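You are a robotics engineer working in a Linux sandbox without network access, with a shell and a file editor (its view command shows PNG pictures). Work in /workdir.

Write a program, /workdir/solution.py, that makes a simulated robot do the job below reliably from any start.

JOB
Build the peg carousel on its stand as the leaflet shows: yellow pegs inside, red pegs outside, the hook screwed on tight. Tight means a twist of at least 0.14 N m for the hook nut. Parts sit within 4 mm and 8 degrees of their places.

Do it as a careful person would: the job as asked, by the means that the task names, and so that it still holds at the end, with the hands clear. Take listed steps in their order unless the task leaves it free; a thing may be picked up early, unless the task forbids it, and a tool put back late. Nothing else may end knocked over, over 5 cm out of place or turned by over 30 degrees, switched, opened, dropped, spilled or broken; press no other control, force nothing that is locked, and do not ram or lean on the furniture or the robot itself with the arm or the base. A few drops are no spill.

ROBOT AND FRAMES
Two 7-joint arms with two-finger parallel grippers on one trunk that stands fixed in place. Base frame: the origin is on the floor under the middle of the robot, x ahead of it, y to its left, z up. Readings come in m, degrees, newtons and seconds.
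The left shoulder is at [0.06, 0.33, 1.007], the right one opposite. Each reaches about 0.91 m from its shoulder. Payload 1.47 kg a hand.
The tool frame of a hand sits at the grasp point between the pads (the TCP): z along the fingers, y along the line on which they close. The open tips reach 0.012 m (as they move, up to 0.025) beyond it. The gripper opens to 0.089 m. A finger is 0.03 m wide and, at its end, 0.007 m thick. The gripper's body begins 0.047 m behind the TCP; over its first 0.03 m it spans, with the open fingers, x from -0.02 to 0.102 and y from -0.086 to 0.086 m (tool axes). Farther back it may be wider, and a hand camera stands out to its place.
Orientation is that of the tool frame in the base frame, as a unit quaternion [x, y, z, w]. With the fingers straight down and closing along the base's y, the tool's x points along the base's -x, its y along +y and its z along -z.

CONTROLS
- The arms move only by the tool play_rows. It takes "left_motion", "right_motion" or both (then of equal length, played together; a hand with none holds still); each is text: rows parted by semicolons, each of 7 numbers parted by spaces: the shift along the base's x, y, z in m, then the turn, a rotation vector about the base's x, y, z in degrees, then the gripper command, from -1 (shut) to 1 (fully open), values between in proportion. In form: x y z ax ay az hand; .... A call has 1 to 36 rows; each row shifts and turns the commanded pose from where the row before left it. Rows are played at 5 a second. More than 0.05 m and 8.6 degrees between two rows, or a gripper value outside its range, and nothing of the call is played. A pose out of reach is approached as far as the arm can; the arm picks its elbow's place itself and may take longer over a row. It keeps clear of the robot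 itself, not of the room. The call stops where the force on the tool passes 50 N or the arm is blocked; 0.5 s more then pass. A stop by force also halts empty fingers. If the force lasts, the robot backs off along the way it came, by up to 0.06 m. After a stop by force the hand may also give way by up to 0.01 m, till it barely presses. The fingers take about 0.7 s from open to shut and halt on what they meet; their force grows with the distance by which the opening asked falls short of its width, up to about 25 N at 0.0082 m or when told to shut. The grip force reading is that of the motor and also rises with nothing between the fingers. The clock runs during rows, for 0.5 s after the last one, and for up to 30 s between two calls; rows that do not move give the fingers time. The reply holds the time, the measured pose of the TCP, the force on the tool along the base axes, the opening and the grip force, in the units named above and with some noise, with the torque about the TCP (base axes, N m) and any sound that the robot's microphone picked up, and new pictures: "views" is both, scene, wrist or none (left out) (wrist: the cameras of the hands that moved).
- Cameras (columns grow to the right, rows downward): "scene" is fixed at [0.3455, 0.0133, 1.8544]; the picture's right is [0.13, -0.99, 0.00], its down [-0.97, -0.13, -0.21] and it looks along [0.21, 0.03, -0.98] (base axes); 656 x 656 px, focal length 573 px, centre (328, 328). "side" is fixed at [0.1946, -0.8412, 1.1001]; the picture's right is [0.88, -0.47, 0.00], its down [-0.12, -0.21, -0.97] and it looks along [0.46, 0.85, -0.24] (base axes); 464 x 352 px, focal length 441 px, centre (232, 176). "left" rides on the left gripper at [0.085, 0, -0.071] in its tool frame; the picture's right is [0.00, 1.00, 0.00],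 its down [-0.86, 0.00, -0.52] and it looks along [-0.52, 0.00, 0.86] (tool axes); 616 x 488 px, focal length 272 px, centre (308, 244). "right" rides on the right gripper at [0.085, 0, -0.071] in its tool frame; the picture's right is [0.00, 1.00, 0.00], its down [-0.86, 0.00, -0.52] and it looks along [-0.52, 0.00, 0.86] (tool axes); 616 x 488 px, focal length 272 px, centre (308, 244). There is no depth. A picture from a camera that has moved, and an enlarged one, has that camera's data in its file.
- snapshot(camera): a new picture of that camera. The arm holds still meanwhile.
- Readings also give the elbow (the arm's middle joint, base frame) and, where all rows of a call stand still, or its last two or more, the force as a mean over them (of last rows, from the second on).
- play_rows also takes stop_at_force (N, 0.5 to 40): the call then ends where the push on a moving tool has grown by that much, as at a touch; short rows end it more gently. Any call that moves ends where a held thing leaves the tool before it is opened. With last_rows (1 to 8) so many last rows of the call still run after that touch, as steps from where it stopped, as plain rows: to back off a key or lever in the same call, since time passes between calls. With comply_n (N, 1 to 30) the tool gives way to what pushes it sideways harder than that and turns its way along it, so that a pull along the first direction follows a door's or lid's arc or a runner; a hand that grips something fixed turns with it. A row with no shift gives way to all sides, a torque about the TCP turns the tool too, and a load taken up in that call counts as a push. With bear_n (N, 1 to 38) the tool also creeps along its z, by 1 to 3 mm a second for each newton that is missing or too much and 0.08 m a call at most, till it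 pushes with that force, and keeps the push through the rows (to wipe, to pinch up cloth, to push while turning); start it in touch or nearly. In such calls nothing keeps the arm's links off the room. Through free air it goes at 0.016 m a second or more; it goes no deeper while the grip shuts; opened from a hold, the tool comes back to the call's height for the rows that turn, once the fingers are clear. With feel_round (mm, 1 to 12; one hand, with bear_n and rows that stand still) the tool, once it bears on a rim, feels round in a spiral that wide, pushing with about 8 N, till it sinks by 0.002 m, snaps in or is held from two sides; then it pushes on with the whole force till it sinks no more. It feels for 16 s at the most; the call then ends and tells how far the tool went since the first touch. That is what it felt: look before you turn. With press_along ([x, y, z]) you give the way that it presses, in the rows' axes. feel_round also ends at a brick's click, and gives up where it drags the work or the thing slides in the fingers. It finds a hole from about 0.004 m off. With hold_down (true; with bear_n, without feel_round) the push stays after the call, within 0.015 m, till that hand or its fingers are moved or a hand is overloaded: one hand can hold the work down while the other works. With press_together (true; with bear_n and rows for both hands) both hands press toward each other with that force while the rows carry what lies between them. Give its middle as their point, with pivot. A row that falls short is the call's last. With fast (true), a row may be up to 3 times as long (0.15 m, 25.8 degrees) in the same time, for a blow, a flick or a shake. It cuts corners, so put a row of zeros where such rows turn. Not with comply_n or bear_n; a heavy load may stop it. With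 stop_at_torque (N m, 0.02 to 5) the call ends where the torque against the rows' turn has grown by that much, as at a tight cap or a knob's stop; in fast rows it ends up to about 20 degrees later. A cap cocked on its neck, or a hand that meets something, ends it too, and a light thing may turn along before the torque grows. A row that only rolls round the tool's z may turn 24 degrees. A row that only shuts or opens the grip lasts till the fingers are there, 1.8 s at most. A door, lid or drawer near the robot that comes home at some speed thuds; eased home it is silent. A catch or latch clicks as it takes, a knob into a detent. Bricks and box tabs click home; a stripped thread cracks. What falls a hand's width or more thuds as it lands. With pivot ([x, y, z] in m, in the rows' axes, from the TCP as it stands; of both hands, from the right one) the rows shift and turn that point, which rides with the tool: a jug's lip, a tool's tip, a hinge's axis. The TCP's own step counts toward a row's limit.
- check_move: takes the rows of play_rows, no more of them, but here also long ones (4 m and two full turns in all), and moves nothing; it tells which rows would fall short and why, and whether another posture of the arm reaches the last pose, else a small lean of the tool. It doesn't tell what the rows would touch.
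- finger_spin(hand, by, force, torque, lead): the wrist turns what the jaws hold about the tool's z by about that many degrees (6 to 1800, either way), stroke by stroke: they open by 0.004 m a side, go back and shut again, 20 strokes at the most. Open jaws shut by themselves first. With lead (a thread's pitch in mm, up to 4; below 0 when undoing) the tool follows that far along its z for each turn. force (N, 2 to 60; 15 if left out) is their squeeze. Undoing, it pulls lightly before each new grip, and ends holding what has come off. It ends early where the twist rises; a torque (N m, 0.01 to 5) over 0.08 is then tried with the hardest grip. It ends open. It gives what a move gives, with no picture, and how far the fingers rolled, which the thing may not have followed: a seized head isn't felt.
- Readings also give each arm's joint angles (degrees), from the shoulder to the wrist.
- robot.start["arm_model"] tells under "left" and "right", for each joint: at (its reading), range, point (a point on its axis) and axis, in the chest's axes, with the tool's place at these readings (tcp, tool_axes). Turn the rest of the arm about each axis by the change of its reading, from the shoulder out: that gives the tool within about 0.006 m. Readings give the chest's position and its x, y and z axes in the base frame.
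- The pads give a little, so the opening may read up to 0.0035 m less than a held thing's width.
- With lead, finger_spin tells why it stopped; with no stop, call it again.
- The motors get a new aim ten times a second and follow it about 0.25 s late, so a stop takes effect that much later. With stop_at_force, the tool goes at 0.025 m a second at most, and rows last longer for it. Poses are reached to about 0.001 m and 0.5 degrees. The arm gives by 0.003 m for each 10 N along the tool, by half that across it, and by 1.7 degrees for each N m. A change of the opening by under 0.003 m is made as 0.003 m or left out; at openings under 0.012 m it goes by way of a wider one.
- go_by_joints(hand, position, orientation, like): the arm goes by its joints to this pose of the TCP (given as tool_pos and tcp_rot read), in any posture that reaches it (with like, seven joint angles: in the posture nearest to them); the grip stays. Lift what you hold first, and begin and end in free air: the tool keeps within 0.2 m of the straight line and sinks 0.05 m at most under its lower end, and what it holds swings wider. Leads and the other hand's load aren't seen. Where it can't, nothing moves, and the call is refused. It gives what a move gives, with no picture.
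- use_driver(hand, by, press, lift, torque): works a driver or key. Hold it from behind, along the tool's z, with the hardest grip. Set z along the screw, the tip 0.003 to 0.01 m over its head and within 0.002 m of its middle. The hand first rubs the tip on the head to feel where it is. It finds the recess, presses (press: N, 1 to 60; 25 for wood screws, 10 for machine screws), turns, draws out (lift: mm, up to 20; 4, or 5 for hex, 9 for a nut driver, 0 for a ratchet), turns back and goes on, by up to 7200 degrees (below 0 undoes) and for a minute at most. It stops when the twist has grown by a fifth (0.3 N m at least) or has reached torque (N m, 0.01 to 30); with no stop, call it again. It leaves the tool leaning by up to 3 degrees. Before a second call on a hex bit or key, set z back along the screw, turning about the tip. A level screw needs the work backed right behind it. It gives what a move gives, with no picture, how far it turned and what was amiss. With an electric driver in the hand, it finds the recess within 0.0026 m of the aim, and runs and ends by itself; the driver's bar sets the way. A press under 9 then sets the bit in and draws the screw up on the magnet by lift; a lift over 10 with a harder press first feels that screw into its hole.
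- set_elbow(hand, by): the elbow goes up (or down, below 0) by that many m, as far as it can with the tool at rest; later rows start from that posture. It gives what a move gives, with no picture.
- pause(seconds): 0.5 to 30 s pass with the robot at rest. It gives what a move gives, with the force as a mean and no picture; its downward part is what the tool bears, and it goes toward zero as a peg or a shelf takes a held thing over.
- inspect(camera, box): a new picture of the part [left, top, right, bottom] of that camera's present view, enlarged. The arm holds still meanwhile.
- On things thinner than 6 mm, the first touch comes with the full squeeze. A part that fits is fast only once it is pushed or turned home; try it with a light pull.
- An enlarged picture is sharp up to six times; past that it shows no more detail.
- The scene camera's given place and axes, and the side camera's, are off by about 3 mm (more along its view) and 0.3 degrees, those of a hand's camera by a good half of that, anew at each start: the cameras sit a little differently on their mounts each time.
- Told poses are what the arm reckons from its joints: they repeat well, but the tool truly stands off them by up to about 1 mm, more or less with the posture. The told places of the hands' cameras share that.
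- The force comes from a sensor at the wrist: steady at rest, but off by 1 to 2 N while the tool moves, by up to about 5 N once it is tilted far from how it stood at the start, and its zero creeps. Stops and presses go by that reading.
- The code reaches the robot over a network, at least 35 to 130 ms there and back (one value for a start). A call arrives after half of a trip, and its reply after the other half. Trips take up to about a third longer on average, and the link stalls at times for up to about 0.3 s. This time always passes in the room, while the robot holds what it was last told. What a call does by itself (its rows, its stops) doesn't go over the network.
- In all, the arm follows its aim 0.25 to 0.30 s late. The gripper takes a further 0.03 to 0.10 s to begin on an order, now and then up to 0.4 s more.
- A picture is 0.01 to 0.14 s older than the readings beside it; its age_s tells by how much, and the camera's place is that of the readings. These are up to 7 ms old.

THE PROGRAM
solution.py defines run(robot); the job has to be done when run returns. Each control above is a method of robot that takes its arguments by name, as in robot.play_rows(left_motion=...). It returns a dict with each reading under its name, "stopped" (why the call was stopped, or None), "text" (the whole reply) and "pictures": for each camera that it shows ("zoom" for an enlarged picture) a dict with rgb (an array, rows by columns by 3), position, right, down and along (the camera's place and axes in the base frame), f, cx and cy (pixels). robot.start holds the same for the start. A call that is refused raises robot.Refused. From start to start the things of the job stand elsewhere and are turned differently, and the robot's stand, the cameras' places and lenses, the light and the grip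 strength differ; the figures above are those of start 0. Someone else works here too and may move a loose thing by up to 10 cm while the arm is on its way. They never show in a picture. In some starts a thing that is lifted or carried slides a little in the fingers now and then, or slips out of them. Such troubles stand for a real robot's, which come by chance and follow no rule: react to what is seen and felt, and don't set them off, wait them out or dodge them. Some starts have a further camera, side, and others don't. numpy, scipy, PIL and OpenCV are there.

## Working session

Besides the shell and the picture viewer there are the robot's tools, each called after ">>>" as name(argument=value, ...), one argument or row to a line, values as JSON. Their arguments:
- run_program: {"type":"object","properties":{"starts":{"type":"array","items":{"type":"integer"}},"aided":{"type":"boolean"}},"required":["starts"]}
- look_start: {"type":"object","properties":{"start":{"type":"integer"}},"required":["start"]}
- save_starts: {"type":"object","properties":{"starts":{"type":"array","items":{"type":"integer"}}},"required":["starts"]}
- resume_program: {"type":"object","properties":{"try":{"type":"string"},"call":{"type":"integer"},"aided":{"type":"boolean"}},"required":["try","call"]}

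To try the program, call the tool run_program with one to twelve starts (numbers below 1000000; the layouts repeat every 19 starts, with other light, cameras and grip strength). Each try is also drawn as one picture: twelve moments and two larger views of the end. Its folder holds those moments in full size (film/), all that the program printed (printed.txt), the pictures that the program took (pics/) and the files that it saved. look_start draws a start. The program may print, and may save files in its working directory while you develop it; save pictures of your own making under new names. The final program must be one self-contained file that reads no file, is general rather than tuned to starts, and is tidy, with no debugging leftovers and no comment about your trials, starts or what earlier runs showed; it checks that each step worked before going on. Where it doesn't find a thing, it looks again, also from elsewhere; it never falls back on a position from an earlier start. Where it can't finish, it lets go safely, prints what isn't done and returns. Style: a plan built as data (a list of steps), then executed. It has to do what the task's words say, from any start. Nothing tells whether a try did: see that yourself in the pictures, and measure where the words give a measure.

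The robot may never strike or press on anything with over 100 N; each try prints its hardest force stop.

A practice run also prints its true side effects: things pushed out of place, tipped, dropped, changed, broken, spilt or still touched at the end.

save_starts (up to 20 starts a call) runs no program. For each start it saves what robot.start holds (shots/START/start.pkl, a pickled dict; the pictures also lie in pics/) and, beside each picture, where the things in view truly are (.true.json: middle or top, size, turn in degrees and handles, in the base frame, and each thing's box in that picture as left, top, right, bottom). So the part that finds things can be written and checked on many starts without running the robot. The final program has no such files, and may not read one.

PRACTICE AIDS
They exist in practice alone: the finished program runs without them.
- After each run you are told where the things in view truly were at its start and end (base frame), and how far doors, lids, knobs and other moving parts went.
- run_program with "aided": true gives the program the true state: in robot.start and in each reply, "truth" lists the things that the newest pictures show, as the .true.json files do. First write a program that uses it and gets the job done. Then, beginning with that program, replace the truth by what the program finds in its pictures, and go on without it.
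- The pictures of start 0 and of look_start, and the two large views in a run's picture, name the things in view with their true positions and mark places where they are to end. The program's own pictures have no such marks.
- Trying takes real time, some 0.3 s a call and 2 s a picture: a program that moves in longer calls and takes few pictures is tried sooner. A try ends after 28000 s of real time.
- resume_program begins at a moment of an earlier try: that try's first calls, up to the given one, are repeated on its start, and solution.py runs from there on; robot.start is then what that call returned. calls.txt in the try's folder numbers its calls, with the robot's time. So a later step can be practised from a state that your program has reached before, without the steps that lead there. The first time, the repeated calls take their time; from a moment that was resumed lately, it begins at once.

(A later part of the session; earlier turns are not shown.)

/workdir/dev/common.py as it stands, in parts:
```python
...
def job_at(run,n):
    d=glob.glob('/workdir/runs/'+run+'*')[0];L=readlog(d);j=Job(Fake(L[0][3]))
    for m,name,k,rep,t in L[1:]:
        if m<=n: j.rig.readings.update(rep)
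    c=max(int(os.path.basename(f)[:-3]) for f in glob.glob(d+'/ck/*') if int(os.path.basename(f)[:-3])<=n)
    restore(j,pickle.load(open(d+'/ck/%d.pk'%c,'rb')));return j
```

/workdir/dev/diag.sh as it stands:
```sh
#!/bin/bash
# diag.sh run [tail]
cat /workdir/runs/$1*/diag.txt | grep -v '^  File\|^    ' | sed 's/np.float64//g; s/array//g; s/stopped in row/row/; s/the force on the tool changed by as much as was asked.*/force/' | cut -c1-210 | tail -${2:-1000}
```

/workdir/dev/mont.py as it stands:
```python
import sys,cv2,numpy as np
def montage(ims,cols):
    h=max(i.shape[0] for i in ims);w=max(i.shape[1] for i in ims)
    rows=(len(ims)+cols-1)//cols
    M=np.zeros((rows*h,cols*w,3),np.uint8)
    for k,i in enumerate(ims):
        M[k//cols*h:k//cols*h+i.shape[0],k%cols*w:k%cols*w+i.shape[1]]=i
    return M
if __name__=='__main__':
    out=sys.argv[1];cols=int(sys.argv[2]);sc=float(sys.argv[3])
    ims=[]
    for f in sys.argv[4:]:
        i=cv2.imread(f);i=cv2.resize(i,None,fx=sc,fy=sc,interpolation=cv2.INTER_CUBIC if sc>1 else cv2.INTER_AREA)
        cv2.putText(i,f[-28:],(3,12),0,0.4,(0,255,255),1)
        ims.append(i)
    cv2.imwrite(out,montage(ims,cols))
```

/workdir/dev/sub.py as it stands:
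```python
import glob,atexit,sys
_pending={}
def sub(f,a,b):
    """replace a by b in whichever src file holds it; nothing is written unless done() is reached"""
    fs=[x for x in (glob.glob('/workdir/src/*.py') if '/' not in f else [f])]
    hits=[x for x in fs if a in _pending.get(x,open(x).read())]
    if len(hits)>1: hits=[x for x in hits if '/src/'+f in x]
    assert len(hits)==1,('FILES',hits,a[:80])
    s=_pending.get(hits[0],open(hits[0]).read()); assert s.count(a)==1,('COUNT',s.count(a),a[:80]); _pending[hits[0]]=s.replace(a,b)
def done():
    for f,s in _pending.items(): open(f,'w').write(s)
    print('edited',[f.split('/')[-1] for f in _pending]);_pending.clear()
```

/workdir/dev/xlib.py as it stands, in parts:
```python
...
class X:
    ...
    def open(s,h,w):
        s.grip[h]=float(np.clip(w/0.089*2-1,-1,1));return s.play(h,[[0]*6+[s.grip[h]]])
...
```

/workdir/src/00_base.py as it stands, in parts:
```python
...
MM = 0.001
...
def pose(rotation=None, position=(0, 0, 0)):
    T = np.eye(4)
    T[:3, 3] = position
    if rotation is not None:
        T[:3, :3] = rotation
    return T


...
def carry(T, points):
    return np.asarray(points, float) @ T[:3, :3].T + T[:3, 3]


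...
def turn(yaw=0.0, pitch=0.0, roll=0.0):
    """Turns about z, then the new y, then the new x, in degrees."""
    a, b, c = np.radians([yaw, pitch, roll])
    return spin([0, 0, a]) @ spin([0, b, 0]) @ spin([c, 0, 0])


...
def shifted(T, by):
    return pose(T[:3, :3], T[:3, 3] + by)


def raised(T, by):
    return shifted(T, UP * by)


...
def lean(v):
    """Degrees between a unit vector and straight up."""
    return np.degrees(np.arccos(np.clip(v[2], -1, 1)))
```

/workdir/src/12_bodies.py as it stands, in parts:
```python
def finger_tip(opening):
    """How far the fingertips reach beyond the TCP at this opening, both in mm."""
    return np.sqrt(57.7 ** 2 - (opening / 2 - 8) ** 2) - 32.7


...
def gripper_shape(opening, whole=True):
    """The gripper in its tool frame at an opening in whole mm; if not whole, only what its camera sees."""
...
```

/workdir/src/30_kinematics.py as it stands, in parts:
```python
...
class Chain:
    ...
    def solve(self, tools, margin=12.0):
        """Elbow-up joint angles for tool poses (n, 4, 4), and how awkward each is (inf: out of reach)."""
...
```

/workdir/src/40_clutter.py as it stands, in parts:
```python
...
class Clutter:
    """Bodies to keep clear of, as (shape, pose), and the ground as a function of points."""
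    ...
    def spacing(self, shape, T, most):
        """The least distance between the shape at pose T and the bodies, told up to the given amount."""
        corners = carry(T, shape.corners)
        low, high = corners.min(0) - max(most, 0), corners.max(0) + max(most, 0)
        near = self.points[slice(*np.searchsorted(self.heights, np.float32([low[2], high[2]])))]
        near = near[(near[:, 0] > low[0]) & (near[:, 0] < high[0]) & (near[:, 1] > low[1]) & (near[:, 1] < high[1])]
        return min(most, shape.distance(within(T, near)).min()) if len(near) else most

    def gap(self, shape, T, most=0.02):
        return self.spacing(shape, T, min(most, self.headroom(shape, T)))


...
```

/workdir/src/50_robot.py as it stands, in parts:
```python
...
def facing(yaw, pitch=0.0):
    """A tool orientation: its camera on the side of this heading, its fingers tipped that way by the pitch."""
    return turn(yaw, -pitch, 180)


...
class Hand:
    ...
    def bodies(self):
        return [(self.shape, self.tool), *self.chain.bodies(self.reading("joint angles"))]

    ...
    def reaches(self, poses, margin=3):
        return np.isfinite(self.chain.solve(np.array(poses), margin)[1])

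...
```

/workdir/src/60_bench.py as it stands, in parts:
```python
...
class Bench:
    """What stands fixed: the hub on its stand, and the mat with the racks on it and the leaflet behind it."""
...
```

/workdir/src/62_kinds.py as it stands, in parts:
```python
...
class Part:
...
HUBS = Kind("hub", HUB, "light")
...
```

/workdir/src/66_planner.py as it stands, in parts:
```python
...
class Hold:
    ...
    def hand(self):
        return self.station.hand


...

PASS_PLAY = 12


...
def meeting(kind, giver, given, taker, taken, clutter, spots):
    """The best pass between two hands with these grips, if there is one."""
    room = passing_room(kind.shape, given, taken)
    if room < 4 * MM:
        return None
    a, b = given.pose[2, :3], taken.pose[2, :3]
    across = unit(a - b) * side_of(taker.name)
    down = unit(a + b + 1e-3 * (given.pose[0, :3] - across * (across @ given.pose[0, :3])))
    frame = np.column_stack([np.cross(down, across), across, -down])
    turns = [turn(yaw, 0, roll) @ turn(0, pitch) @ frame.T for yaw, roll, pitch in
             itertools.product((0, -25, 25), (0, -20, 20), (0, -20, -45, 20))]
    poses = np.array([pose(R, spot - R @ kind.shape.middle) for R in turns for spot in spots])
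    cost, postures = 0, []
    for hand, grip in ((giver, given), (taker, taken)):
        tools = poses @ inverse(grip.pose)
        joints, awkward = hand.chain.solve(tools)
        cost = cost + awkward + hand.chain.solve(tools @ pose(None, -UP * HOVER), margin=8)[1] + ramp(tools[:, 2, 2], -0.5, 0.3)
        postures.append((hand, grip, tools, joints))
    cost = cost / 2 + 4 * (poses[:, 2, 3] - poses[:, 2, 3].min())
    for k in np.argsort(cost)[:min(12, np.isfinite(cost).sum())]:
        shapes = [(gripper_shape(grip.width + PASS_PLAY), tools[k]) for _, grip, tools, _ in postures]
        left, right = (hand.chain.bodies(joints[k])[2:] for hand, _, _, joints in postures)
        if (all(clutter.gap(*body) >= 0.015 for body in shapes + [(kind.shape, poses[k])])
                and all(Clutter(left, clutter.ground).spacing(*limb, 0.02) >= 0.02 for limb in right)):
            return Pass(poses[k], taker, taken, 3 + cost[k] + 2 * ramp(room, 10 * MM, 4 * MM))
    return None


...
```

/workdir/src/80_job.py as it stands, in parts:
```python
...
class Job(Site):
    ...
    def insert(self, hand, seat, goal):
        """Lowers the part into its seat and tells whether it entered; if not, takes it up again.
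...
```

```bash
cd /workdir && cat runs/030*/printed.txt | tail -20; dev/diag.sh 030 | grep -v "seized\|CK\|refit" | head -150
```

```text
Setback: the red peg is not in its place.
Setback: the red peg is not in its place.
Setback: the red peg is not in its place.
Setback: the red peg is not in its place.
Setback: the arm is not where it was.
Setback: the arm is not where it was.
Setback: the arm is not where it was.
Setback: the arm is not where it was.
Setback: the red peg cannot be made out in the fingers.
Setback: the arm is not where it was.
Setback: the red peg is not where it was.
Setback: no red peg is within reach.
Setback: no red peg is within reach.
Setback: no red peg is within reach.
Setback: no red peg is within reach.
Setback: no red peg is within reach.
Setback: no red peg is within reach.
Setback: no red peg is within reach.
Not done: press the red pegs into the outer holes; look the carousel over with the hands clear.
real 1923 s, cpu 80 s, calls 1141
[284 582] bench [ 0.6803 -0.0098  0.8176] [30.  0.  0.] [-0.0198 -0.0001 -0.069 ]
[290 582] survey arm[] yellow peg[85, 85, 90, 91, 91, 92] red peg[92, 93, 93, 94, 94, 98] hook[]
[290 582] tighten
[290 582] plan ('yellow peg', ([ 0.485, -0.372,  0.79 ]), ([-31.,  -0.,   0.]), 'l [0, 0, 6] ax1 f1 p330 op14 lean30 c1.4', '->', 27, 'l [0, 0, 6] ax1 f1 p330 op12 lean29 c0.7', []) 1.4s
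[298 604]    in hand 0.55 [-1.7  0.3  1.   0.2  0.8  0. ]
[298 604]    host [0.89] 130 [-0.2 -0.   0.2 -0.1 -0.7  0.1]
[299 606]    lined up 0.89 [-0.3  0.1  0.9 -0.1 -0.7  0.1] left [-1.   0.3 57.8 -0.2  0.1  0. ]
[300 610]    lowered, left 18.8 [-1.  -0.5 -0.2] [ 0.   -0.01 -0.02]
[303 613]    host [0.79] 92 [-0.3  0.3 -0.1 -0.2 -0.9 -0.3]
[303 613]    check yellow peg [0.91] 84 beside 0.0 proud 18.3 askew 0.3
[305 618]    press 4 [ 0.2 -0.2  4.8] 1.5
[306 619]    press -2 [ 0.9 -0.   0.7] 4.7
[308 621]    host [0.86] 82 [-0.   0.4  0.2 -0.2 -0.6  0.4]
[308 621]    check yellow peg [0.0, 0.0, 0.0] 0 beside 0.0 proud 0.0 askew 0.5
[309 626] bench [ 0.6803 -0.0098  0.8176] [30.  0.  0.] [-0.0198 -0.0001 -0.069 ]
[315 626]    look around [0.75  0.026 0.749]
[330 637] survey arm[] yellow peg[85, 85, 91, 91, 92] red peg[92, 93, 93, 94, 94, 98] hook[]
[330 637] tighten
[332 644]    press 4 [-0.1  0.3  4.1] 0.3
[333 646]    press -2 [1.1 0.8 1.6] 3.9
[335 647]    host [0.89] 84 [ 0.   0.4  0.4 -0.2 -0.6  0.1]
[335 647]    check yellow peg [0.0, 0.0, 0.0] 0 beside 0.0 proud 0.0 askew 0.7
[337 654] bench [ 0.6803 -0.0098  0.8176] [30.  0.  0.] [-0.0198 -0.0001 -0.069 ]
[343 654]    look around [0.747 0.024 0.749]
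[358 666]    look around [0.66  0.26  0.749]
[373 680]    look around [ 0.661 -0.28   0.749]
[389 698] survey arm[] yellow peg[85, 85, 91, 91, 92] red peg[92, 93, 93, 94, 94, 98] hook[]
[389 698] tighten
[392 713]    press 4 [ 0.  -0.   4.9] -0.1
[393 714]    press -2 [1.3 0.7 1. ] 3.7
[395 716]    host [0.87] 185 [-2.5  0.9  0.1 -0.1 -0.1  0.1]
[395 716]    check yellow peg [0.78] 40 beside 0.6 proud 1.3 askew 1.0
[395 716] plan ('yellow peg', ([ 0.719, -0.161,  0.798]), ([-52.,   0.,   0.]), 'r [0, 0, 6] ax1 f1 p0 op14 lean0 c0.8', '->', -152, 'r [0, 0, 6] ax1 f1 p0 op14 lean2 c1.1', []) 0.7s
[404 736]    in hand 0.77 [-0.1  1.  -0.4 -0.6  0.1 -0.1]
[404 736]    host [0.85] 172 [ 0.5 -0.3  0.2 -0.2 -1.1 -0.3]
[405 737]    lined up 0.85 [ 0.3 -0.6  1.2 -0.2 -1.1 -0.3] left [-1.1  0.8 57.7  0.  -0.2  0. ]
[406 742]    lowered, left 18.7 [ 0.3  0.3 -0.1] [-0.06  0.01 -0.01]
[409 745]    host [0.88] 208 [ 0.3  0.1  0.2 -0.1 -1.3 -0.2]
[409 745]    check yellow peg [0.86] 82 beside 0.2 proud 16.3 askew 0.4
[411 749]    press 4 [-0.2  0.   6.4] 3.3
[412 750]    press -2 [ 0.3  0.1 -1.2] 4.7
[414 752]    host [0.9] 118 [-0.   0.1  0.5 -0.3 -1.3  0.3]
[414 752]    check yellow peg [0.92] 58 beside 0.4 proud 0.2 askew 0.7
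[414 752] plan ('yellow peg', ([ 0.778, -0.372,  0.799]), ([-146.,   -0.,    0.]), 'r [0, 0, 6] ax1 f1 p15 op14 lean15 c0.4', '->', -33, 'r [0, 0, 6] ax1 f1 p15 op14 lean14 c0.8', []) 0.9s
[422 766]    in hand 0.69 [-0.2  0.2  1.3  0.7  0.5  0.4]
[422 766]    host [0.94] 199 [-1.2 -0.5  1.2  0.  -0.9  0.8]
[423 768]    lined up 0.94 [ 1.4 -0.3  2.  -0.   0.9  0.8] left [ 0.3 -0.3 57.2  0.   0.3 -0.1]
[424 772]    lowered, left 20.0 [0.  0.2 0.1] [-0.08  0.03 -0.03]
[427 775]    host [0.86] 184 [-1.  -0.6  0.7  0.2 -0.8  0.1]
[427 775]    check yellow peg [0.82] 45 beside 0.2 proud 12.6 askew 2.9
[429 780]    press 4 [-0.7 -0.1  3.7] 1.9
[430 781]    press -2 [1.6 0.  0.4] 4.0
[432 783]    host [0.93] 165 [-1.3 -1.6  0.8 -0.2 -0.3  0.2]
[432 783]    check yellow peg [0.66, 0.16, 0.17] 24 beside 0.3 proud 1.3 askew 3.0
[432 783] plan ('yellow peg', ([ 0.733, -0.113,  0.798]), ([-88.,   0.,   0.]), 'r [0, 0, 6] ax1 f1 p15 op14 lean15 c0.4', '->', 89, 'r [0, 0, 6] ax1 f1 p15 op14 lean13 c0.8', []) 0.5s
[440 797]    in hand 0.58 [-0.1  0.3  0.1  0.3  0.2  0.2]
[440 797]    host [0.81] 203 [-2.  -0.4  0.5  0.4 -0.3 -0.4]
[441 798]    lined up 0.81 [ 2.1  0.8  0.9 -0.4  0.3 -0.4] left [ 2.   0.3 57.5  0.1  0.3  0. ]
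[442 803]    lowered, left 18.7 [-0.1  0.   0.5] [-0.04  0.03  0.01]
[445 806]    host [0.8] 187 [-1.9  0.   0.5  0.5 -0.3  0.1]
[445 806]    check yellow peg [0.59, 0.74, 0.37] 48 beside 0.6 proud 14.9 askew 1.0
[447 811]    press 4 [-0.2 -0.2  4.7] 1.8
[448 812]    press -2 [0.1 0.8 0.1] 3.7
[450 814]    host [0.95] 165 [-2.1 -0.1  0.6  0.6 -0.4  0.3]
[450 814]    check yellow peg [0.45, 0.24, 0.09] 33 beside 0.3 proud 1.2 askew 0.7
[450 814] plan ('yellow peg', ([ 0.58 , -0.419,  0.799]), ([96.,  0., -0.]), 'r [0, 0, 6] ax1 f-1 p345 op13 lean15 c0.4', '->', -91, 'r [0, 0, 6] ax1 f-1 p345 op14 lean17 c0.4', []) 0.7s
[458 832]    in hand 0.74 [-0.3  0.1  0.5  0.7  1.6 -0.3]
[458 832]    host [0.88] 236 [-1.3 -0.6  1.5 -0.1 -0.4 -0.1]
[459 833]    lined up 0.88 [-1.4 -0.6  2.  -0.1 -0.4 -0.1] left [-2.  -0.3 56.2  0.2 -0.1  0.4]
[460 838]    lowered, left 20.6 [ 0.  -0.1  0.2] [-0.01  0.02  0.02]
[463 841]    host [0.87] 218 [-0.9 -0.2  1.4  0.  -0.4  0. ]
[463 841]    check yellow peg [0.7, 0.72, 0.59] 76 beside 0.5 proud 10.0 askew 1.2
[465 846]    press 4 [ 0.4 -1.1  3. ] 0.7
[466 847]    press -2 [ 0.6 -0.6  0.6] 4.0
[468 848]    host [0.88] 204 [-1.1 -0.3  1.5  0.4 -0.6  0.5]
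[468 848]    check yellow peg [0.88] 63 beside 0.1 proud 1.4 askew 1.9
[468 848] plan ('yellow peg', ([ 0.62 , -0.431,  0.799]), ([-55.,  -0.,   0.]), 'r [0, 0, 6] ax1 f-1 p345 op10 lean15 c0.6', '->', 149, 'r [0, 0, 6] ax1 f-1 p345 op14 lean17 c0.4', []) 0.4s
[476 865]    in hand 0.79 [-3.4 -0.6  2.   0.3  0.6 -0.3]
[476 865]    host [0.89] 242 [-1.8  0.6  1.4  0.2 -0.6 -0.1]
[477 867]    lined up 0.89 [-1.9  0.5  1.9  0.2 -0.6 -0.1] left [-1.1 -0.1 57.1 -0.1  0.   0.2]
[478 871]    lowered, left 18.8 [ 0.  -0.3  0.1] [-0.04  0.   -0.04]
[481 874]    host [0.55, 0.13, 0.1, 0.08, 0.04] 215 [-0.9  0.6  0.4 -0.  -0.2 -0.3]
[481 874]    check yellow peg [0.2, 0.85] 63 beside 0.0 proud 2.6 askew 0.4
[483 879]    press 4 [-0.3  0.1  4. ] 0.1
[484 880]    press -2 [-0.2  0.7  0.1] 2.9
[486 882]    host [0.82] 205 [-1.5  0.6  0.8  0.4 -0.9  0.4]
[486 882]    check yellow peg [0.87] 63 beside 0.1 proud 1.2 askew 1.0
[486 882] plan ('red peg', ([ 0.655, -0.431,  0.799]), ([-91.,   0.,   0.]), 'r [0, 0, 6] ax1 f-1 p30 op14 lean30 c0.6', '->', 29, 'r [0, 0, 6] ax1 f-1 p30 op14 lean29 c1.1', []) 0.7s
[494 901]    in hand 0.72 [-0.9 -0.  -0.3 -0.1  0.2  0.1]
[494 901]    host [0.6, 0.07, 0.57, 0.02, 0.09] 116 [-0.2 -1.   0.4 -0.1 -0.3  0.7]
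[495 902]    lined up 0.09 [-0.3  0.3  1.  -0.1 -0.3  0.7] left [-1.   0.3 56.9  0.1  0.1  0.1]
[496 907]    lowered, left 21.1 [-0.6 -0.2  0.3] [-0.08  0.1  -0.04]
[499 910]    host [0.34, 0.02, 0.49, 0.0, 0.06] 149 [-1.  -1.5  0.1 -0.2 -0.3 -0.9]
[499 910]    check red peg [0.87] 56 beside 1.7 proud 19.7 askew 2.5
[501 914]    press 4 [-0.2  0.8  5.3] 2.7
[502 916]    press -2 [ 0.4 -0.3 -1.1] 3.3
[503 917]    press -4.5 [-0.   0.1 -3.2] 3.5
[504 918]    press -7 [ 0.4  0.2 -6.3] 4.2
[505 919]    host [0.0] 0 [0. 0. 0. 0. 0. 0.]
[505 919]    check red peg [0.0, 0.0, 0.0] 0 beside 0.0 proud 0.0 askew 2.5
[506 924] bench [ 0.6803 -0.0098  0.8176] [30.  0.  0.] [-0.0198 -0.0001 -0.069 ]
[512 924]    look around [0.788 0.05  0.749]
[527 936] survey arm[] yellow peg[] red peg[92, 93, 93, 94, 94] hook[]
[527 936] tighten
[529 943]    press 4 [-0.1 -0.8  3.2] 0.0
[530 944]    press -2 [-0.5 -0.4 -1.4] 0.4
[531 945]    press -4.5 [ 0.2  0.8 -4.6] 0.4
[532 947]    host [0.0] 0 [0. 0. 0. 0. 0. 0.]
[532 947]    check red peg [0.0, 0.0, 0.0] 0 beside 0.0 proud 0.0 askew 2.0
[533 952] bench [ 0.6803 -0.0098  0.8176] [30.  0.  0.] [-0.0198 -0.0001 -0.069 ]
[539 952]    look around [0.788 0.051 0.749]
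[554 963]    look around [0.66  0.26  0.749]
[569 983]    look around [ 0.661 -0.28   0.749]
[585 1002] survey arm[] yellow peg[] red peg[92, 93, 93, 94, 94] hook[]
[585 1002] tighten
[588 1018]    press 4 [-0.3 -0.4  3.6] -0.3
[589 1018]    press -2 [-0.2 -0.  -1.8] -0.2
[590 1019]    press -4.5 [-0.4  0.2 -4.6] -0.1
[592 1021]    host [0.46, 0.12, 0.03, 0.03, 0.01] 105 [ 0.9  1.1 -0.1  0.2  0.4 -1.6]
[592 1021]    check red peg [0.0, 0.0, 0.0] 0 beside 0.0 proud 0.0 askew 0.9
[593 1026] bench [ 0.6803 -0.0098  0.8176] [30.  0.  0.] [-0.0198 -0.0001 -0.069 ]
[599 1026]    look around [0.79  0.053 0.749]
[614 1038] survey arm[] yellow peg[] red peg[92, 93, 93, 94, 94] hook[]
[614 1038] tighten
[616 1044]    press 4 [-0.2 -0.4  3.9] 0.4
[617 1046]    press -2 [-0.   0.2 -3. ] 0.2
[618 1046]    press -4.5 [-0.  -0.6 -3.1] 0.1
[619 1048]    host [0.0] 0 [0. 0. 0. 0. 0. 0.]
[619 1048]    check red peg [0.0, 0.0, 0.0] 0 beside 0.0 proud 0.0 askew 1.0
[621 1054] bench [ 0.6803 -0.0098  0.8176] [30.  0.  0.] [-0.0198 -0.0001 -0.069 ]
[627 1054]    look around [0.79  0.053 0.749]
[642 1066] survey arm[] yellow peg[] red peg[92, 93, 93, 94, 94] hook[]
[642 1066] tighten
[644 1073]    press 4 [-0.3  0.8  2.7] -0.1
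[645 1074]    press -2 [-0.2 -0.2 -1.3] -0.1
[646 1075]    press -4.5 [ 0.7  0.2 -4.2] 0.2
[647 1077]    host [0.0] 0 [0. 0. 0. 0. 0. 0.]
[647 1077]    check red peg [0.0, 0.0, 0.0] 0 beside 0.0 proud 0.0 askew 4.1
[648 1081] bench [ 0.6803 -0.0098  0.8176] [30.  0.  0.] [-0.0198 -0.0001 -0.069 ]
[654 1081]    look around [0.79  0.055 0.749]
[669 1093]    look around [0.66  0.26  0.749]
[684 1112]    look around [ 0.661 -0.28   0.749]
[701 1133] survey arm[] yellow peg[] red peg[92, 93, 93, 94, 94] hook[]
[701 1133] park red peg [ 0.523 -0.034  0.798]
[710 1155]    in hand 0.77 [ 0.3  0.7 -0.4  0.7 -0.1  0.3]
[712 1159]    lowered, left -1.1 [-0.2  0.  -0.2] [-0.1  -0.04  0.02]
[715 1162] tighten
[717 1168]    press 4 [0.3 0.7 3.7] 1.3
[718 1169]    press -2 [-0.3 -0.5 -1.3] 2.6
[720 1171]    host [0.14, 0.35, 0.09, 0.12, 0.04] 142 [ 0.3 -0.2 -0.1 -0.1  0.6  3.2]
```

```bash
cd /workdir; dev/diag.sh 030 | grep -v "seized\|CK\|refit\|bench\|tighten\|look around" | awk '{n=substr($1,2)+0} n>=700 && n<=960' | cut -c1-190
```

```text
[701 1133] survey arm[] yellow peg[] red peg[92, 93, 93, 94, 94] hook[]
[701 1133] park red peg [ 0.523 -0.034  0.798]
[710 1155]    in hand 0.77 [ 0.3  0.7 -0.4  0.7 -0.1  0.3]
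[712 1159]    lowered, left -1.1 [-0.2  0.  -0.2] [-0.1  -0.04  0.02]
[717 1168]    press 4 [0.3 0.7 3.7] 1.3
[718 1169]    press -2 [-0.3 -0.5 -1.3] 2.6
[720 1171]    host [0.14, 0.35, 0.09, 0.12, 0.04] 142 [ 0.3 -0.2 -0.1 -0.1  0.6  3.2]
[720 1171]    check red peg [0.66, 0.36, 0.1] 89 beside 1.6 proud 0.4 askew 3.9
[720 1171] plan ('red peg', ([0.541, 0.13 , 0.798]), ([-131.,   -0.,   -0.]), 'l [0, 0, 6] ax1 f1 p15 op14 lean15 c2.0', '->', -150, 'l [0, 0, 6] ax1 f1 p15 op14 lean13 c1.4', []) 0.4s
[728 1192]    in hand 0.68 [-0.3  0.9 -0.4 -0.7  0.1 -0. ]
[728 1192]    host [0.85] 139 [-1.3 -2.4 -0.4 -0.3 -0.7  0.5]
[729 1193]    lined up 0.85 [1.4 1.4 0.8 0.3 0.7 0.5] left [ 1.3  0.2 57.1  0.   0.  -0.1]
[730 1197]    lowered, left 20.6 [-0.2 -0.2 -0.1] [-0.09 -0.05  0.01]
[733 1200]    host [0.61, 0.12, 0.7, 0.04, 0.16] 156 [-0.8 -2.6  0.2  0.  -0.4 -0.2]
[733 1200]    check red peg [0.92] 56 beside 0.8 proud 17.8 askew 1.2
[735 1205]    press 4 [-0.4  0.4  4.6] 0.1
[736 1206]    press -2 [-0.3  0.1 -1.8] 1.0
[737 1208]    press -4.5 [ 0.5  0.5 -5.7] 0.9
[738 1209]    press -7 [-0.  -0.3 -7.1] 1.1
[739 1210]    press -9.5 [-0.3 -0.1 -8.6] 1.7
[741 1212]    host [0.59, 0.0, 0.03, 0.01, 0.01] 66 [-1.5 -0.5  0.7 -0.4 -1.  -0.8]
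[741 1212]    check red peg [0.85] 83 beside 0.2 proud 2.3 askew 5.2
[741 1212] plan ('red peg', ([ 0.542, -0.295,  0.799]), ([74., -0.,  0.]), 'r [0, 0, 6] ax1 f-1 p30 op14 lean30 c0.7', '->', -31, 'r [0, 0, 6] ax1 f-1 p30 op14 lean29 c0.9', []) 0.5s
[750 1232]    in hand 0.72 [ 1.2  0.1  0.8  0.   0.  -0. ]
[750 1232]    host [0.79] 96 [-1.1  0.1  0.3  0.2 -0.5 -1.4]
[751 1233]    lined up 0.79 [-1.3 -2.4  1.2  0.2 -0.5 -1.4] left [-1.   0.4 57.1 -0.1 -0.3  0.2]
[752 1237]    lowered, left 20.2 [0.  0.  0.2] [-0.1   0.   -0.07]
[755 1240]    host [0.81] 159 [-1.1  0.6  0.9  0.2 -0.6  0.5]
[755 1240]    check red peg [0.92] 56 beside 0.6 proud 16.3 askew 2.1
[757 1245]    press 4 [ 1.4 -1.3  4.7] 2.5
[758 1246]    press -2 [-0.4  0.5 -0.1] 3.3
[759 1247]    press -4.5 [-0.1  0.1 -4.5] 4.1
[761 1249]    host [0.0] 0 [0. 0. 0. 0. 0. 0.]
[761 1249]    check red peg [0.0, 0.0, 0.0] 0 beside 0.0 proud 0.0 askew 2.1
[783 1265] survey arm[] yellow peg[] red peg[81, 92, 93, 94] hook[]
[783 1265] park red peg [ 0.583 -0.078  0.845]
[783 1265] park red peg [ 0.583 -0.078  0.845]
[783 1265] plan ('red peg', ([ 0.744, -0.33 ,  0.799]), ([-148.,    0.,    0.]), 'r [0, 0, 6] ax1 f1 p30 op14 lean30 c1.2', '->', -32, 'r [0, 0, 6] ax1 f1 p30 op14 lean29 c0.9', []) 0.4s
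[791 1280]    in hand 0.53 [ 0.4  0.   0.8  0.1 -0.1 -0.1]
[791 1280]    host [0.28, 0.0, 0.09, 0.0, 0.0] 125 [ 0.4 -0.6 -0.3 -0.   0.1  0.1]
[793 1282]    host [0.13, 0.12, 0.09, 0.01, 0.03] 127 [ 0.5 -0.4 -0.   0.   0.  -0.6]
[795 1284]    host [0.23, 0.08, 0.06, 0.0, 0.0] 113 [ 0.8 -0.6 -0.   0.3 -0.2 -0.2]
[797 1286]    host [0.15, 0.08, 0.0, 0.0, 0.0] 118 [ 0.9 -0.2  0.1  0.   0.1  0.1]
[797 1286] put away
[799 1293]    in hand 0.83 [-1.4  0.2 -1.   0.1 -0.2  0. ]
[801 1297]    lowered, left -0.8 [ 0.4  0.2 -0.1] [-0.03  0.03  0.04]
[811 1305] survey arm[] yellow peg[] red peg[81, 92, 92, 94] hook[]
[811 1305] park red peg [ 0.583 -0.078  0.845]
[811 1305] park red peg [ 0.583 -0.078  0.845]
[811 1305] plan ('red peg', ([0.579, 0.17 , 0.798]), ([-77.,   0.,  -0.]), 'r [0, 0, 6] ax1 f1 p30 op14 lean30 c1.2', '->', -32, 'r [0, 0, 6] ax1 f1 p30 op12 lean29 c1.4', []) 0.4s
[819 1324]    in hand 0.64 [0.6 0.2 0.3 0.1 0.  0. ]
[819 1324]    host [0.29, 0.01, 0.27, 0.0, 0.0] 114 [ 0.3 -0.6 -0.3 -0.1  0.2  0.8]
[821 1326]    host [0.11, 0.02, 0.09, 0.0, 0.09] 106 [-0.1 -0.  -0.2  0.1  0.1 -0.8]
[823 1327]    host [0.22, 0.1, 0.08, 0.0, 0.01] 111 [ 0.1 -0.3  0.  -0.   0.1 -0.2]
[825 1329]    host [0.23, 0.05, 0.03, 0.0, 0.0] 115 [ 0.4 -0.2  0.  -0.   0.1  0.4]
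[825 1329] put away
[827 1336]    in hand 0.61 [-0.9 -0.1 -1.  -0.1 -0.2 -0.1]
[829 1340]    lowered, left -0.6 [-1.3 -0.4  2.2] [-0.04  0.02  0.02]
[839 1348] survey arm[] yellow peg[] red peg[81, 91, 92, 94] hook[]
[839 1348] park red peg [ 0.583 -0.078  0.845]
[839 1348] park red peg [ 0.583 -0.078  0.845]
[839 1348] plan ('red peg', ([0.58 , 0.17 , 0.798]), ([-78.,  -0.,  -0.]), 'r [0, 0, 6] ax1 f1 p30 op14 lean30 c1.4', '->', -32, 'r [0, 0, 6] ax1 f1 p30 op14 lean29 c2.2', []) 0.4s
[847 1367]    in hand 0.45 [10.6  0.6 -5.6 -0.9  9.2 -0.4]
[847 1367]    host [0.36, 0.04, 0.16, 0.03, 0.0] 94 [ 0.1 -0.6 -0.2 -0.   0.1  0.8]
[849 1369]    host [0.26, 0.14, 0.15, 0.02, 0.02] 136 [ 0.2 -0.4 -0.1  0.1 -0.   0.8]
[851 1371]    host [0.1, 0.02, 0.09, 0.0, 0.04] 122 [ 2.1 -0.1 -0.5 -0.4  1.  -0.5]
[853 1372]    host [0.2, 0.11, 0.08, 0.0, 0.03] 108 [-0.9 -0.2  0.2  0.  -0.2 -0.5]
[853 1372] put away
[855 1377]    in hand 0.62 [-9.1  0.2  6.2  0.2 -9.2  0. ]
[857 1381]    lowered, left -0.8 [-0.2 -0.8  2.3] [-0.1   0.   -0.04]
[868 1391] survey arm[] yellow peg[] red peg[81, 91, 92, 94] hook[]
[868 1391] park red peg [ 0.583 -0.078  0.845]
[868 1391] park red peg [ 0.583 -0.078  0.845]
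[868 1391] plan ('red peg', ([0.54 , 0.132, 0.799]), ([148.,   0.,  -0.]), 'r [0, 0, 6] ax1 f1 p30 op14 lean30 c1.8', '->', -32, 'r [0, 0, 6] ax1 f1 p30 op14 lean29 c1.9', []) 0.4s
[876 1408]    in hand 0.53 [-0.2  0.1  0.1 -0.1 -0.5 -0. ]
[876 1408]    host [0.3, 0.0, 0.25, 0.0, 0.0] 115 [-0.1 -0.2 -0.3 -0.1  0.2  0.6]
[878 1410]    host [0.12, 0.0, 0.1, 0.0, 0.05] 106 [ 0.7  0.1 -0.2  0.   0.2 -1.1]
[880 1412]    host [0.13, 0.11, 0.06, 0.0, 0.02] 106 [-0.1 -0.3 -0.  -0.  -0.  -0.1]
[880 1412] put away
[882 1416]    in hand 0.63 [-0.4  0.3 -0.8 -0.1  0.5 -0.1]
[884 1420]    lowered, left -0.7 [ 0.1 -0.1  1.7] [-0.06 -0.05 -0.01]
[894 1428] survey arm[] yellow peg[] red peg[81, 91, 92, 94] hook[]
[894 1428] park red peg [ 0.583 -0.078  0.845]
[894 1428] park red peg [ 0.583 -0.078  0.845]
[894 1428] plan ('red peg', ([ 0.663, -0.309,  0.798]), ([-138.,    0.,    0.]), 'r [0, 0, 6] ax0 f1 p330 op14 lean30 c3.3', '->', 89, 'r [0, 0, 6] ax0 f1 p330 op14 lean31 c2.0', []) 0.4s
[903 1449]    in hand 0.63 [  1.3  -0.6  -1.8   0.7 -12.6  -0.2]
[903 1449]    host [0.0, 0.0, 0.03, 0.0, 0.11] 145 [ 0.2 -2.3 -0.   0.2  0.2 -4.8]
[905 1451]    host [0.01, 0.0, 0.07, 0.02, 0.1] 151 [-0.2 -1.9 -0.4  0.2  0.1 -5.5]
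[907 1452]    host [0.0, 0.0, 0.0, 0.0, 0.12] 147 [-0.1 -2.  -0.2  0.2  0.  -5.2]
[909 1454]    host [0.01, 0.0, 0.06, 0.01, 0.1] 147 [-0.1 -1.9 -0.2  0.2  0.  -5.2]
[911 1456]    host [0.83] 156 [-0.2  0.2  0.3  0.  -0.5 -2.2]
[913 1458] put away
[917 1464]    lowered, left -0.7 [ 0.2 -0.1  0.4] [-0.03 -0.02 -0.01]
[958 1507] survey arm[] yellow peg[] red peg[81, 81, 91, 92] hook[]
[958 1507] park red peg [ 0.782 -0.072  0.842]
[958 1507] park red peg [ 0.782 -0.072  0.842]
[958 1507] plan ('red peg', ([0.54 , 0.13 , 0.799]), ([147.,   0.,  -0.]), 'l [0, 0, 6] ax1 f1 p0 op14 lean0 c2.8', '->', 86, 'l [0, 0, 6] ax1 f1 p0 op14 lean2 c1.6', []) 2.8s
```

View /workdir/runs/030_start0/film.png

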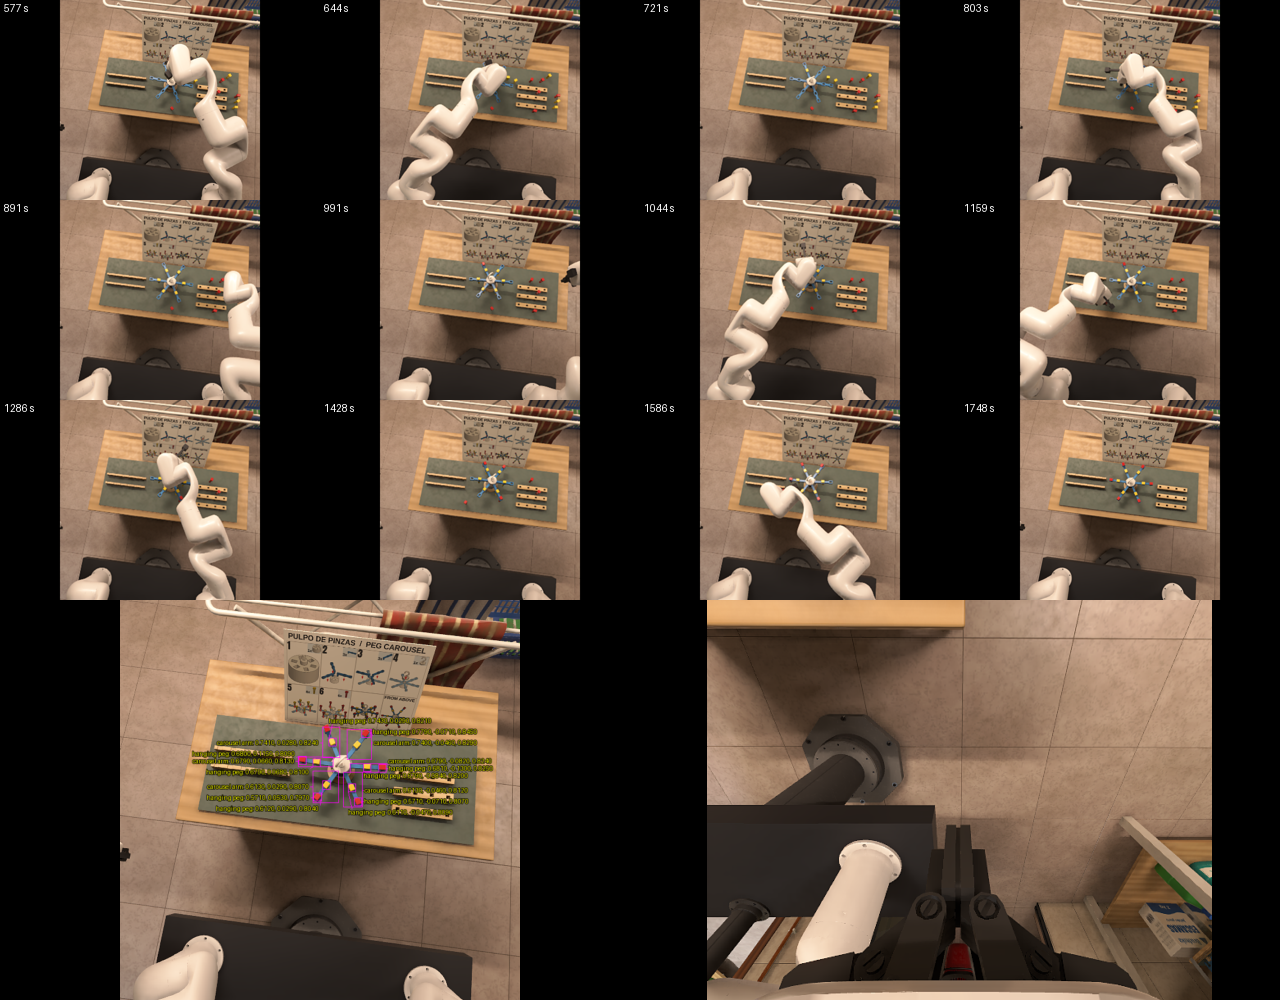

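```bash
cd /workdir && python - <<'EOF'
import glob,cv2,sys
sys.path.insert(0,'dev')
from mont import montage
F=[]
for n,t in ((297,'hand'),(307,'check'),(480,'check'),(493,'hand'),(498,'check'),(719,'check'),(732,'check'),(740,'check'),(790,'hand')):
    F+=glob.glob('runs/030_start0/fits/%04d_%s*'%(n,t))[:1]
cv2.imwrite('dev/m1.png',montage([cv2.imread(f) for f in F],3));print(len(F))
EOF
```

```text
9
```

View /workdir/dev/m1.png

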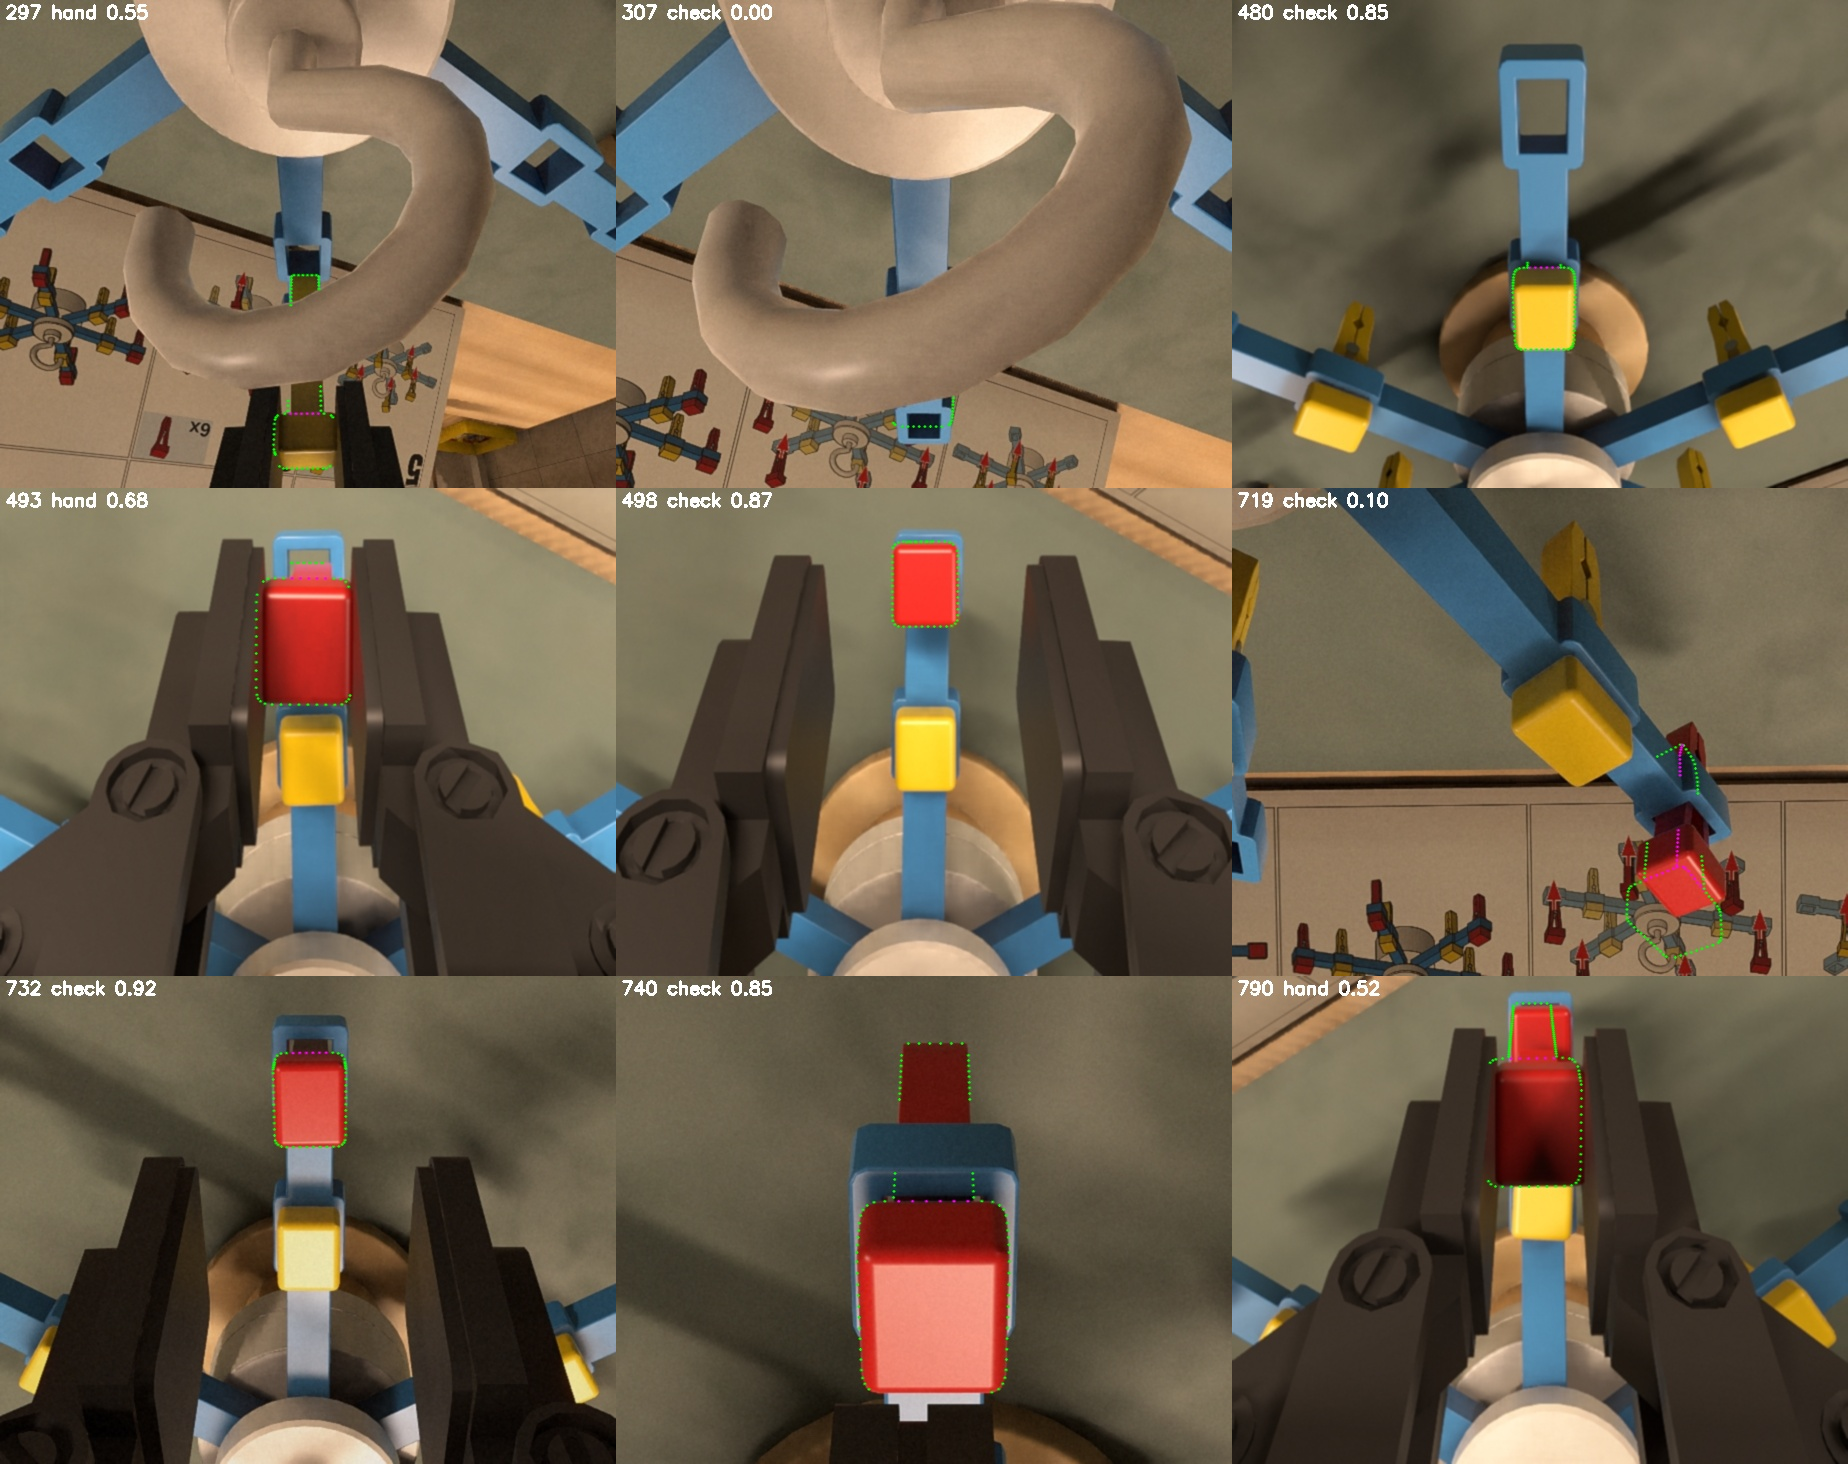

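```bash
cd /workdir && cat > /tmp/e.py <<'EOF'
exec(open('dev/sub.py').read())
s=open('src/66_planner.py').read()
sub('66','''PASS_PLAY = 12
''','''def apart(one, two, least):
    """Whether two lists of bodies keep so far apart."""
    clutter = Clutter(one, None)
    return all(clutter.spacing(*body, least) >= least for body in two)


def fingertip_poses(hand, point, clutter):
    """Tool poses that have the shut fingertips on a point, as (cost, hand, pose, the arm's bodies), the best first."""
    turns = list(itertools.product(range(0, 360, 15), (0, 15, -15, 30, -30, 45, -45)))
    tools = np.array([pose(facing(*t), point - facing(*t) @ (-13 * np.sign(t[1]), 0, finger_tip(0)) * MM) for t in turns])
    joints, awkward = hand.chain.solve(tools, 6)
    cost = awkward + (np.array(turns)[:, 1] / 35) ** 2 + abs(joints[:, 6]) / 300
    shut, options = gripper_shape(0), []
    for k in np.argsort(cost)[:np.isfinite(cost).sum()]:
        ends = [raised(tools[k], z) for z in (-0.004, 0.045)]
        if hand.reaches(ends).all() and all(clutter.spacing(shut, T, 5 * MM) > 4 * MM for T in ends):
            options.append((cost[k], hand, tools[k], [(shut, tools[k]), *hand.chain.bodies(joints[k])[1:]]))
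    return options


def pressing_poses(hands, points, clutter):
    """A hand and its tool pose for each of one or two points that are to be pressed together, if there are any."""
    ways = [way for order in itertools.permutations(hands, len(points)) for way in
            itertools.product(*(fingertip_poses(hand, point, clutter) for hand, point in zip(order, points)))]
    for way in sorted(ways, key=lambda way: sum(option[0] for option in way))[:1500]:
        if len(way) == 1 or apart(way[0][3], way[1][3], 0.015):
            return {hand: tool for _, hand, tool, _ in way}
    return None


PASS_PLAY = 12
''')
sub('66','''        left, right = (hand.chain.bodies(joints[k])[2:] for hand, _, _, joints in postures)
        if (all(clutter.gap(*body) >= 0.015 for body in shapes + [(kind.shape, poses[k])])
                and all(Clutter(left, clutter.ground).spacing(*limb, 0.02) >= 0.02 for limb in right)):
''','''        limbs = (hand.chain.bodies(joints[k])[2:] for hand, _, _, joints in postures)
        if all(clutter.gap(*body) >= 0.015 for body in shapes + [(kind.shape, poses[k])]) and apart(*limbs, 0.02):
''')
done()
EOF
python /tmp/e.py && cat > dev/t_pair.py <<'EOF'
exec(open('/workdir/dev/common.py').read())
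j=job_at('023',282);mat0=j.bench.mat.copy();hub0=j.bench.hub.copy()
for hx,hy in ((.68,0),(.68,.09),(.68,-.11),(.63,0),(.58,-.1),(.58,0)):
  for yaw in (0,15,30,45):
    hub=pose(turn(yaw),(hx,hy,hub0[2,3]));j.bench=Bench(hub,shifted(mat0,(hub-hub0)[:3,3]));j.hub.part=Part(HUBS,hub);j.loose=[]
    for s in j.seats: s.part=None
    out=[];t=time.time()
    for s in j.seats[:7]: s.part=Part(s.kind,s.pose)
    for g in ('the inner holes','the outer holes'):
        S=j.groups[g]
        for s in S: s.part=Part(s.kind,raised(s.pose,.016))
        for k in range(3):
            pair=S[k],S[k+3]
            r=pressing_poses(j.hands,[carry(s.pose,s.kind.crown) for s in pair],j.clutter(*[s.part for s in pair]))
            out.append('NONE ' if r is None else '%2.0f/%2.0f'%tuple(lean(-T[:3,2]) for T in r.values()))
        for s in S: s.part.pose=s.pose
    print(hx,hy,yaw,out,'%.1fs'%(time.time()-t),flush=True)
EOF
timeout 550 python dev/t_pair.py
```

```text
edited ['66_planner.py']
0.68 0 0 ['30/15', '15/ 0', ' 0/15', '30/30', '15/ 0', ' 0/15'] 5.9s
0.68 0 15 ['30/15', ' 0/ 0', ' 0/15', '30/ 0', ' 0/ 0', ' 0/15'] 5.1s
0.68 0 30 ['15/15', ' 0/ 0', '15/15', '30/ 0', ' 0/ 0', ' 0/30'] 5.5s
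0.68 0 45 ['15/ 0', ' 0/ 0', '15/30', '15/ 0', ' 0/ 0', ' 0/30'] 5.7s
0.68 0.09 0 ['15/30', '15/ 0', ' 0/15', '30/15', '15/ 0', ' 0/15'] 5.7s
0.68 0.09 15 ['15/30', ' 0/15', ' 0/30', '30/ 0', ' 0/ 0', ' 0/30'] 5.7s
0.68 0.09 30 ['15/15', ' 0/15', ' 0/30', '15/ 0', ' 0/ 0', ' 0/30'] 5.6s
0.68 0.09 45 ['15/15', ' 0/15', ' 0/30', '15/ 0', ' 0/15', ' 0/45'] 6.0s
0.68 -0.11 0 ['15/30', '15/ 0', '15/ 0', '30/15', '15/ 0', ' 0/15'] 5.7s
0.68 -0.11 15 ['30/ 0', '15/ 0', '15/15', '45/ 0', '15/ 0', ' 0/15'] 6.0s
0.68 -0.11 30 ['30/ 0', '15/ 0', '15/15', '30/ 0', '15/ 0', '15/15'] 5.6s
0.68 -0.11 45 ['30/ 0', '15/ 0', '30/15', '30/ 0', ' 0/ 0', '15/15'] 5.7s
0.63 0 0 ['15/30', '15/ 0', ' 0/15', '30/15', ' 0/ 0', ' 0/ 0'] 7.5s
0.63 0 15 ['15/15', ' 0/ 0', ' 0/15', '15/15', ' 0/ 0', ' 0/15'] 7.3s
0.63 0 30 ['15/15', ' 0/ 0', '15/15', '15/ 0', ' 0/ 0', ' 0/15'] 6.5s
0.63 0 45 ['15/ 0', ' 0/ 0', '15/15', '15/ 0', ' 0/ 0', '15/15'] 6.5s
0.58 -0.1 0 ['NONE ', '15/ 0', ' 0/15', '15/15', ' 0/ 0', ' 0/ 0'] 7.8s
0.58 -0.1 15 ['15/15', ' 0/ 0', '15/ 0', '15/ 0', ' 0/ 0', ' 0/ 0'] 7.5s
0.58 -0.1 30 ['15/ 0', ' 0/ 0', '15/15', '15/ 0', ' 0/ 0', ' 0/ 0'] 7.3s
0.58 -0.1 45 ['15/ 0', ' 0/15', '15/15', '15/ 0', ' 0/ 0', '15/ 0'] 7.5s
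0.58 0 0 ['NONE ', ' 0/15', '15/ 0', '15/15', ' 0/ 0', ' 0/ 0'] 8.0s
0.58 0 15 ['15/15', ' 0/ 0', '15/ 0', '15/ 0', ' 0/ 0', ' 0/ 0'] 8.1s
0.58 0 30 [' 0/15', ' 0/ 0', '15/ 0', ' 0/ 0', ' 0/ 0', ' 0/ 0'] 7.8s
0.58 0 45 [' 0/15', ' 0/ 0', 'NONE ', ' 0/ 0', ' 0/ 0', ' 0/15'] 8.2s
```

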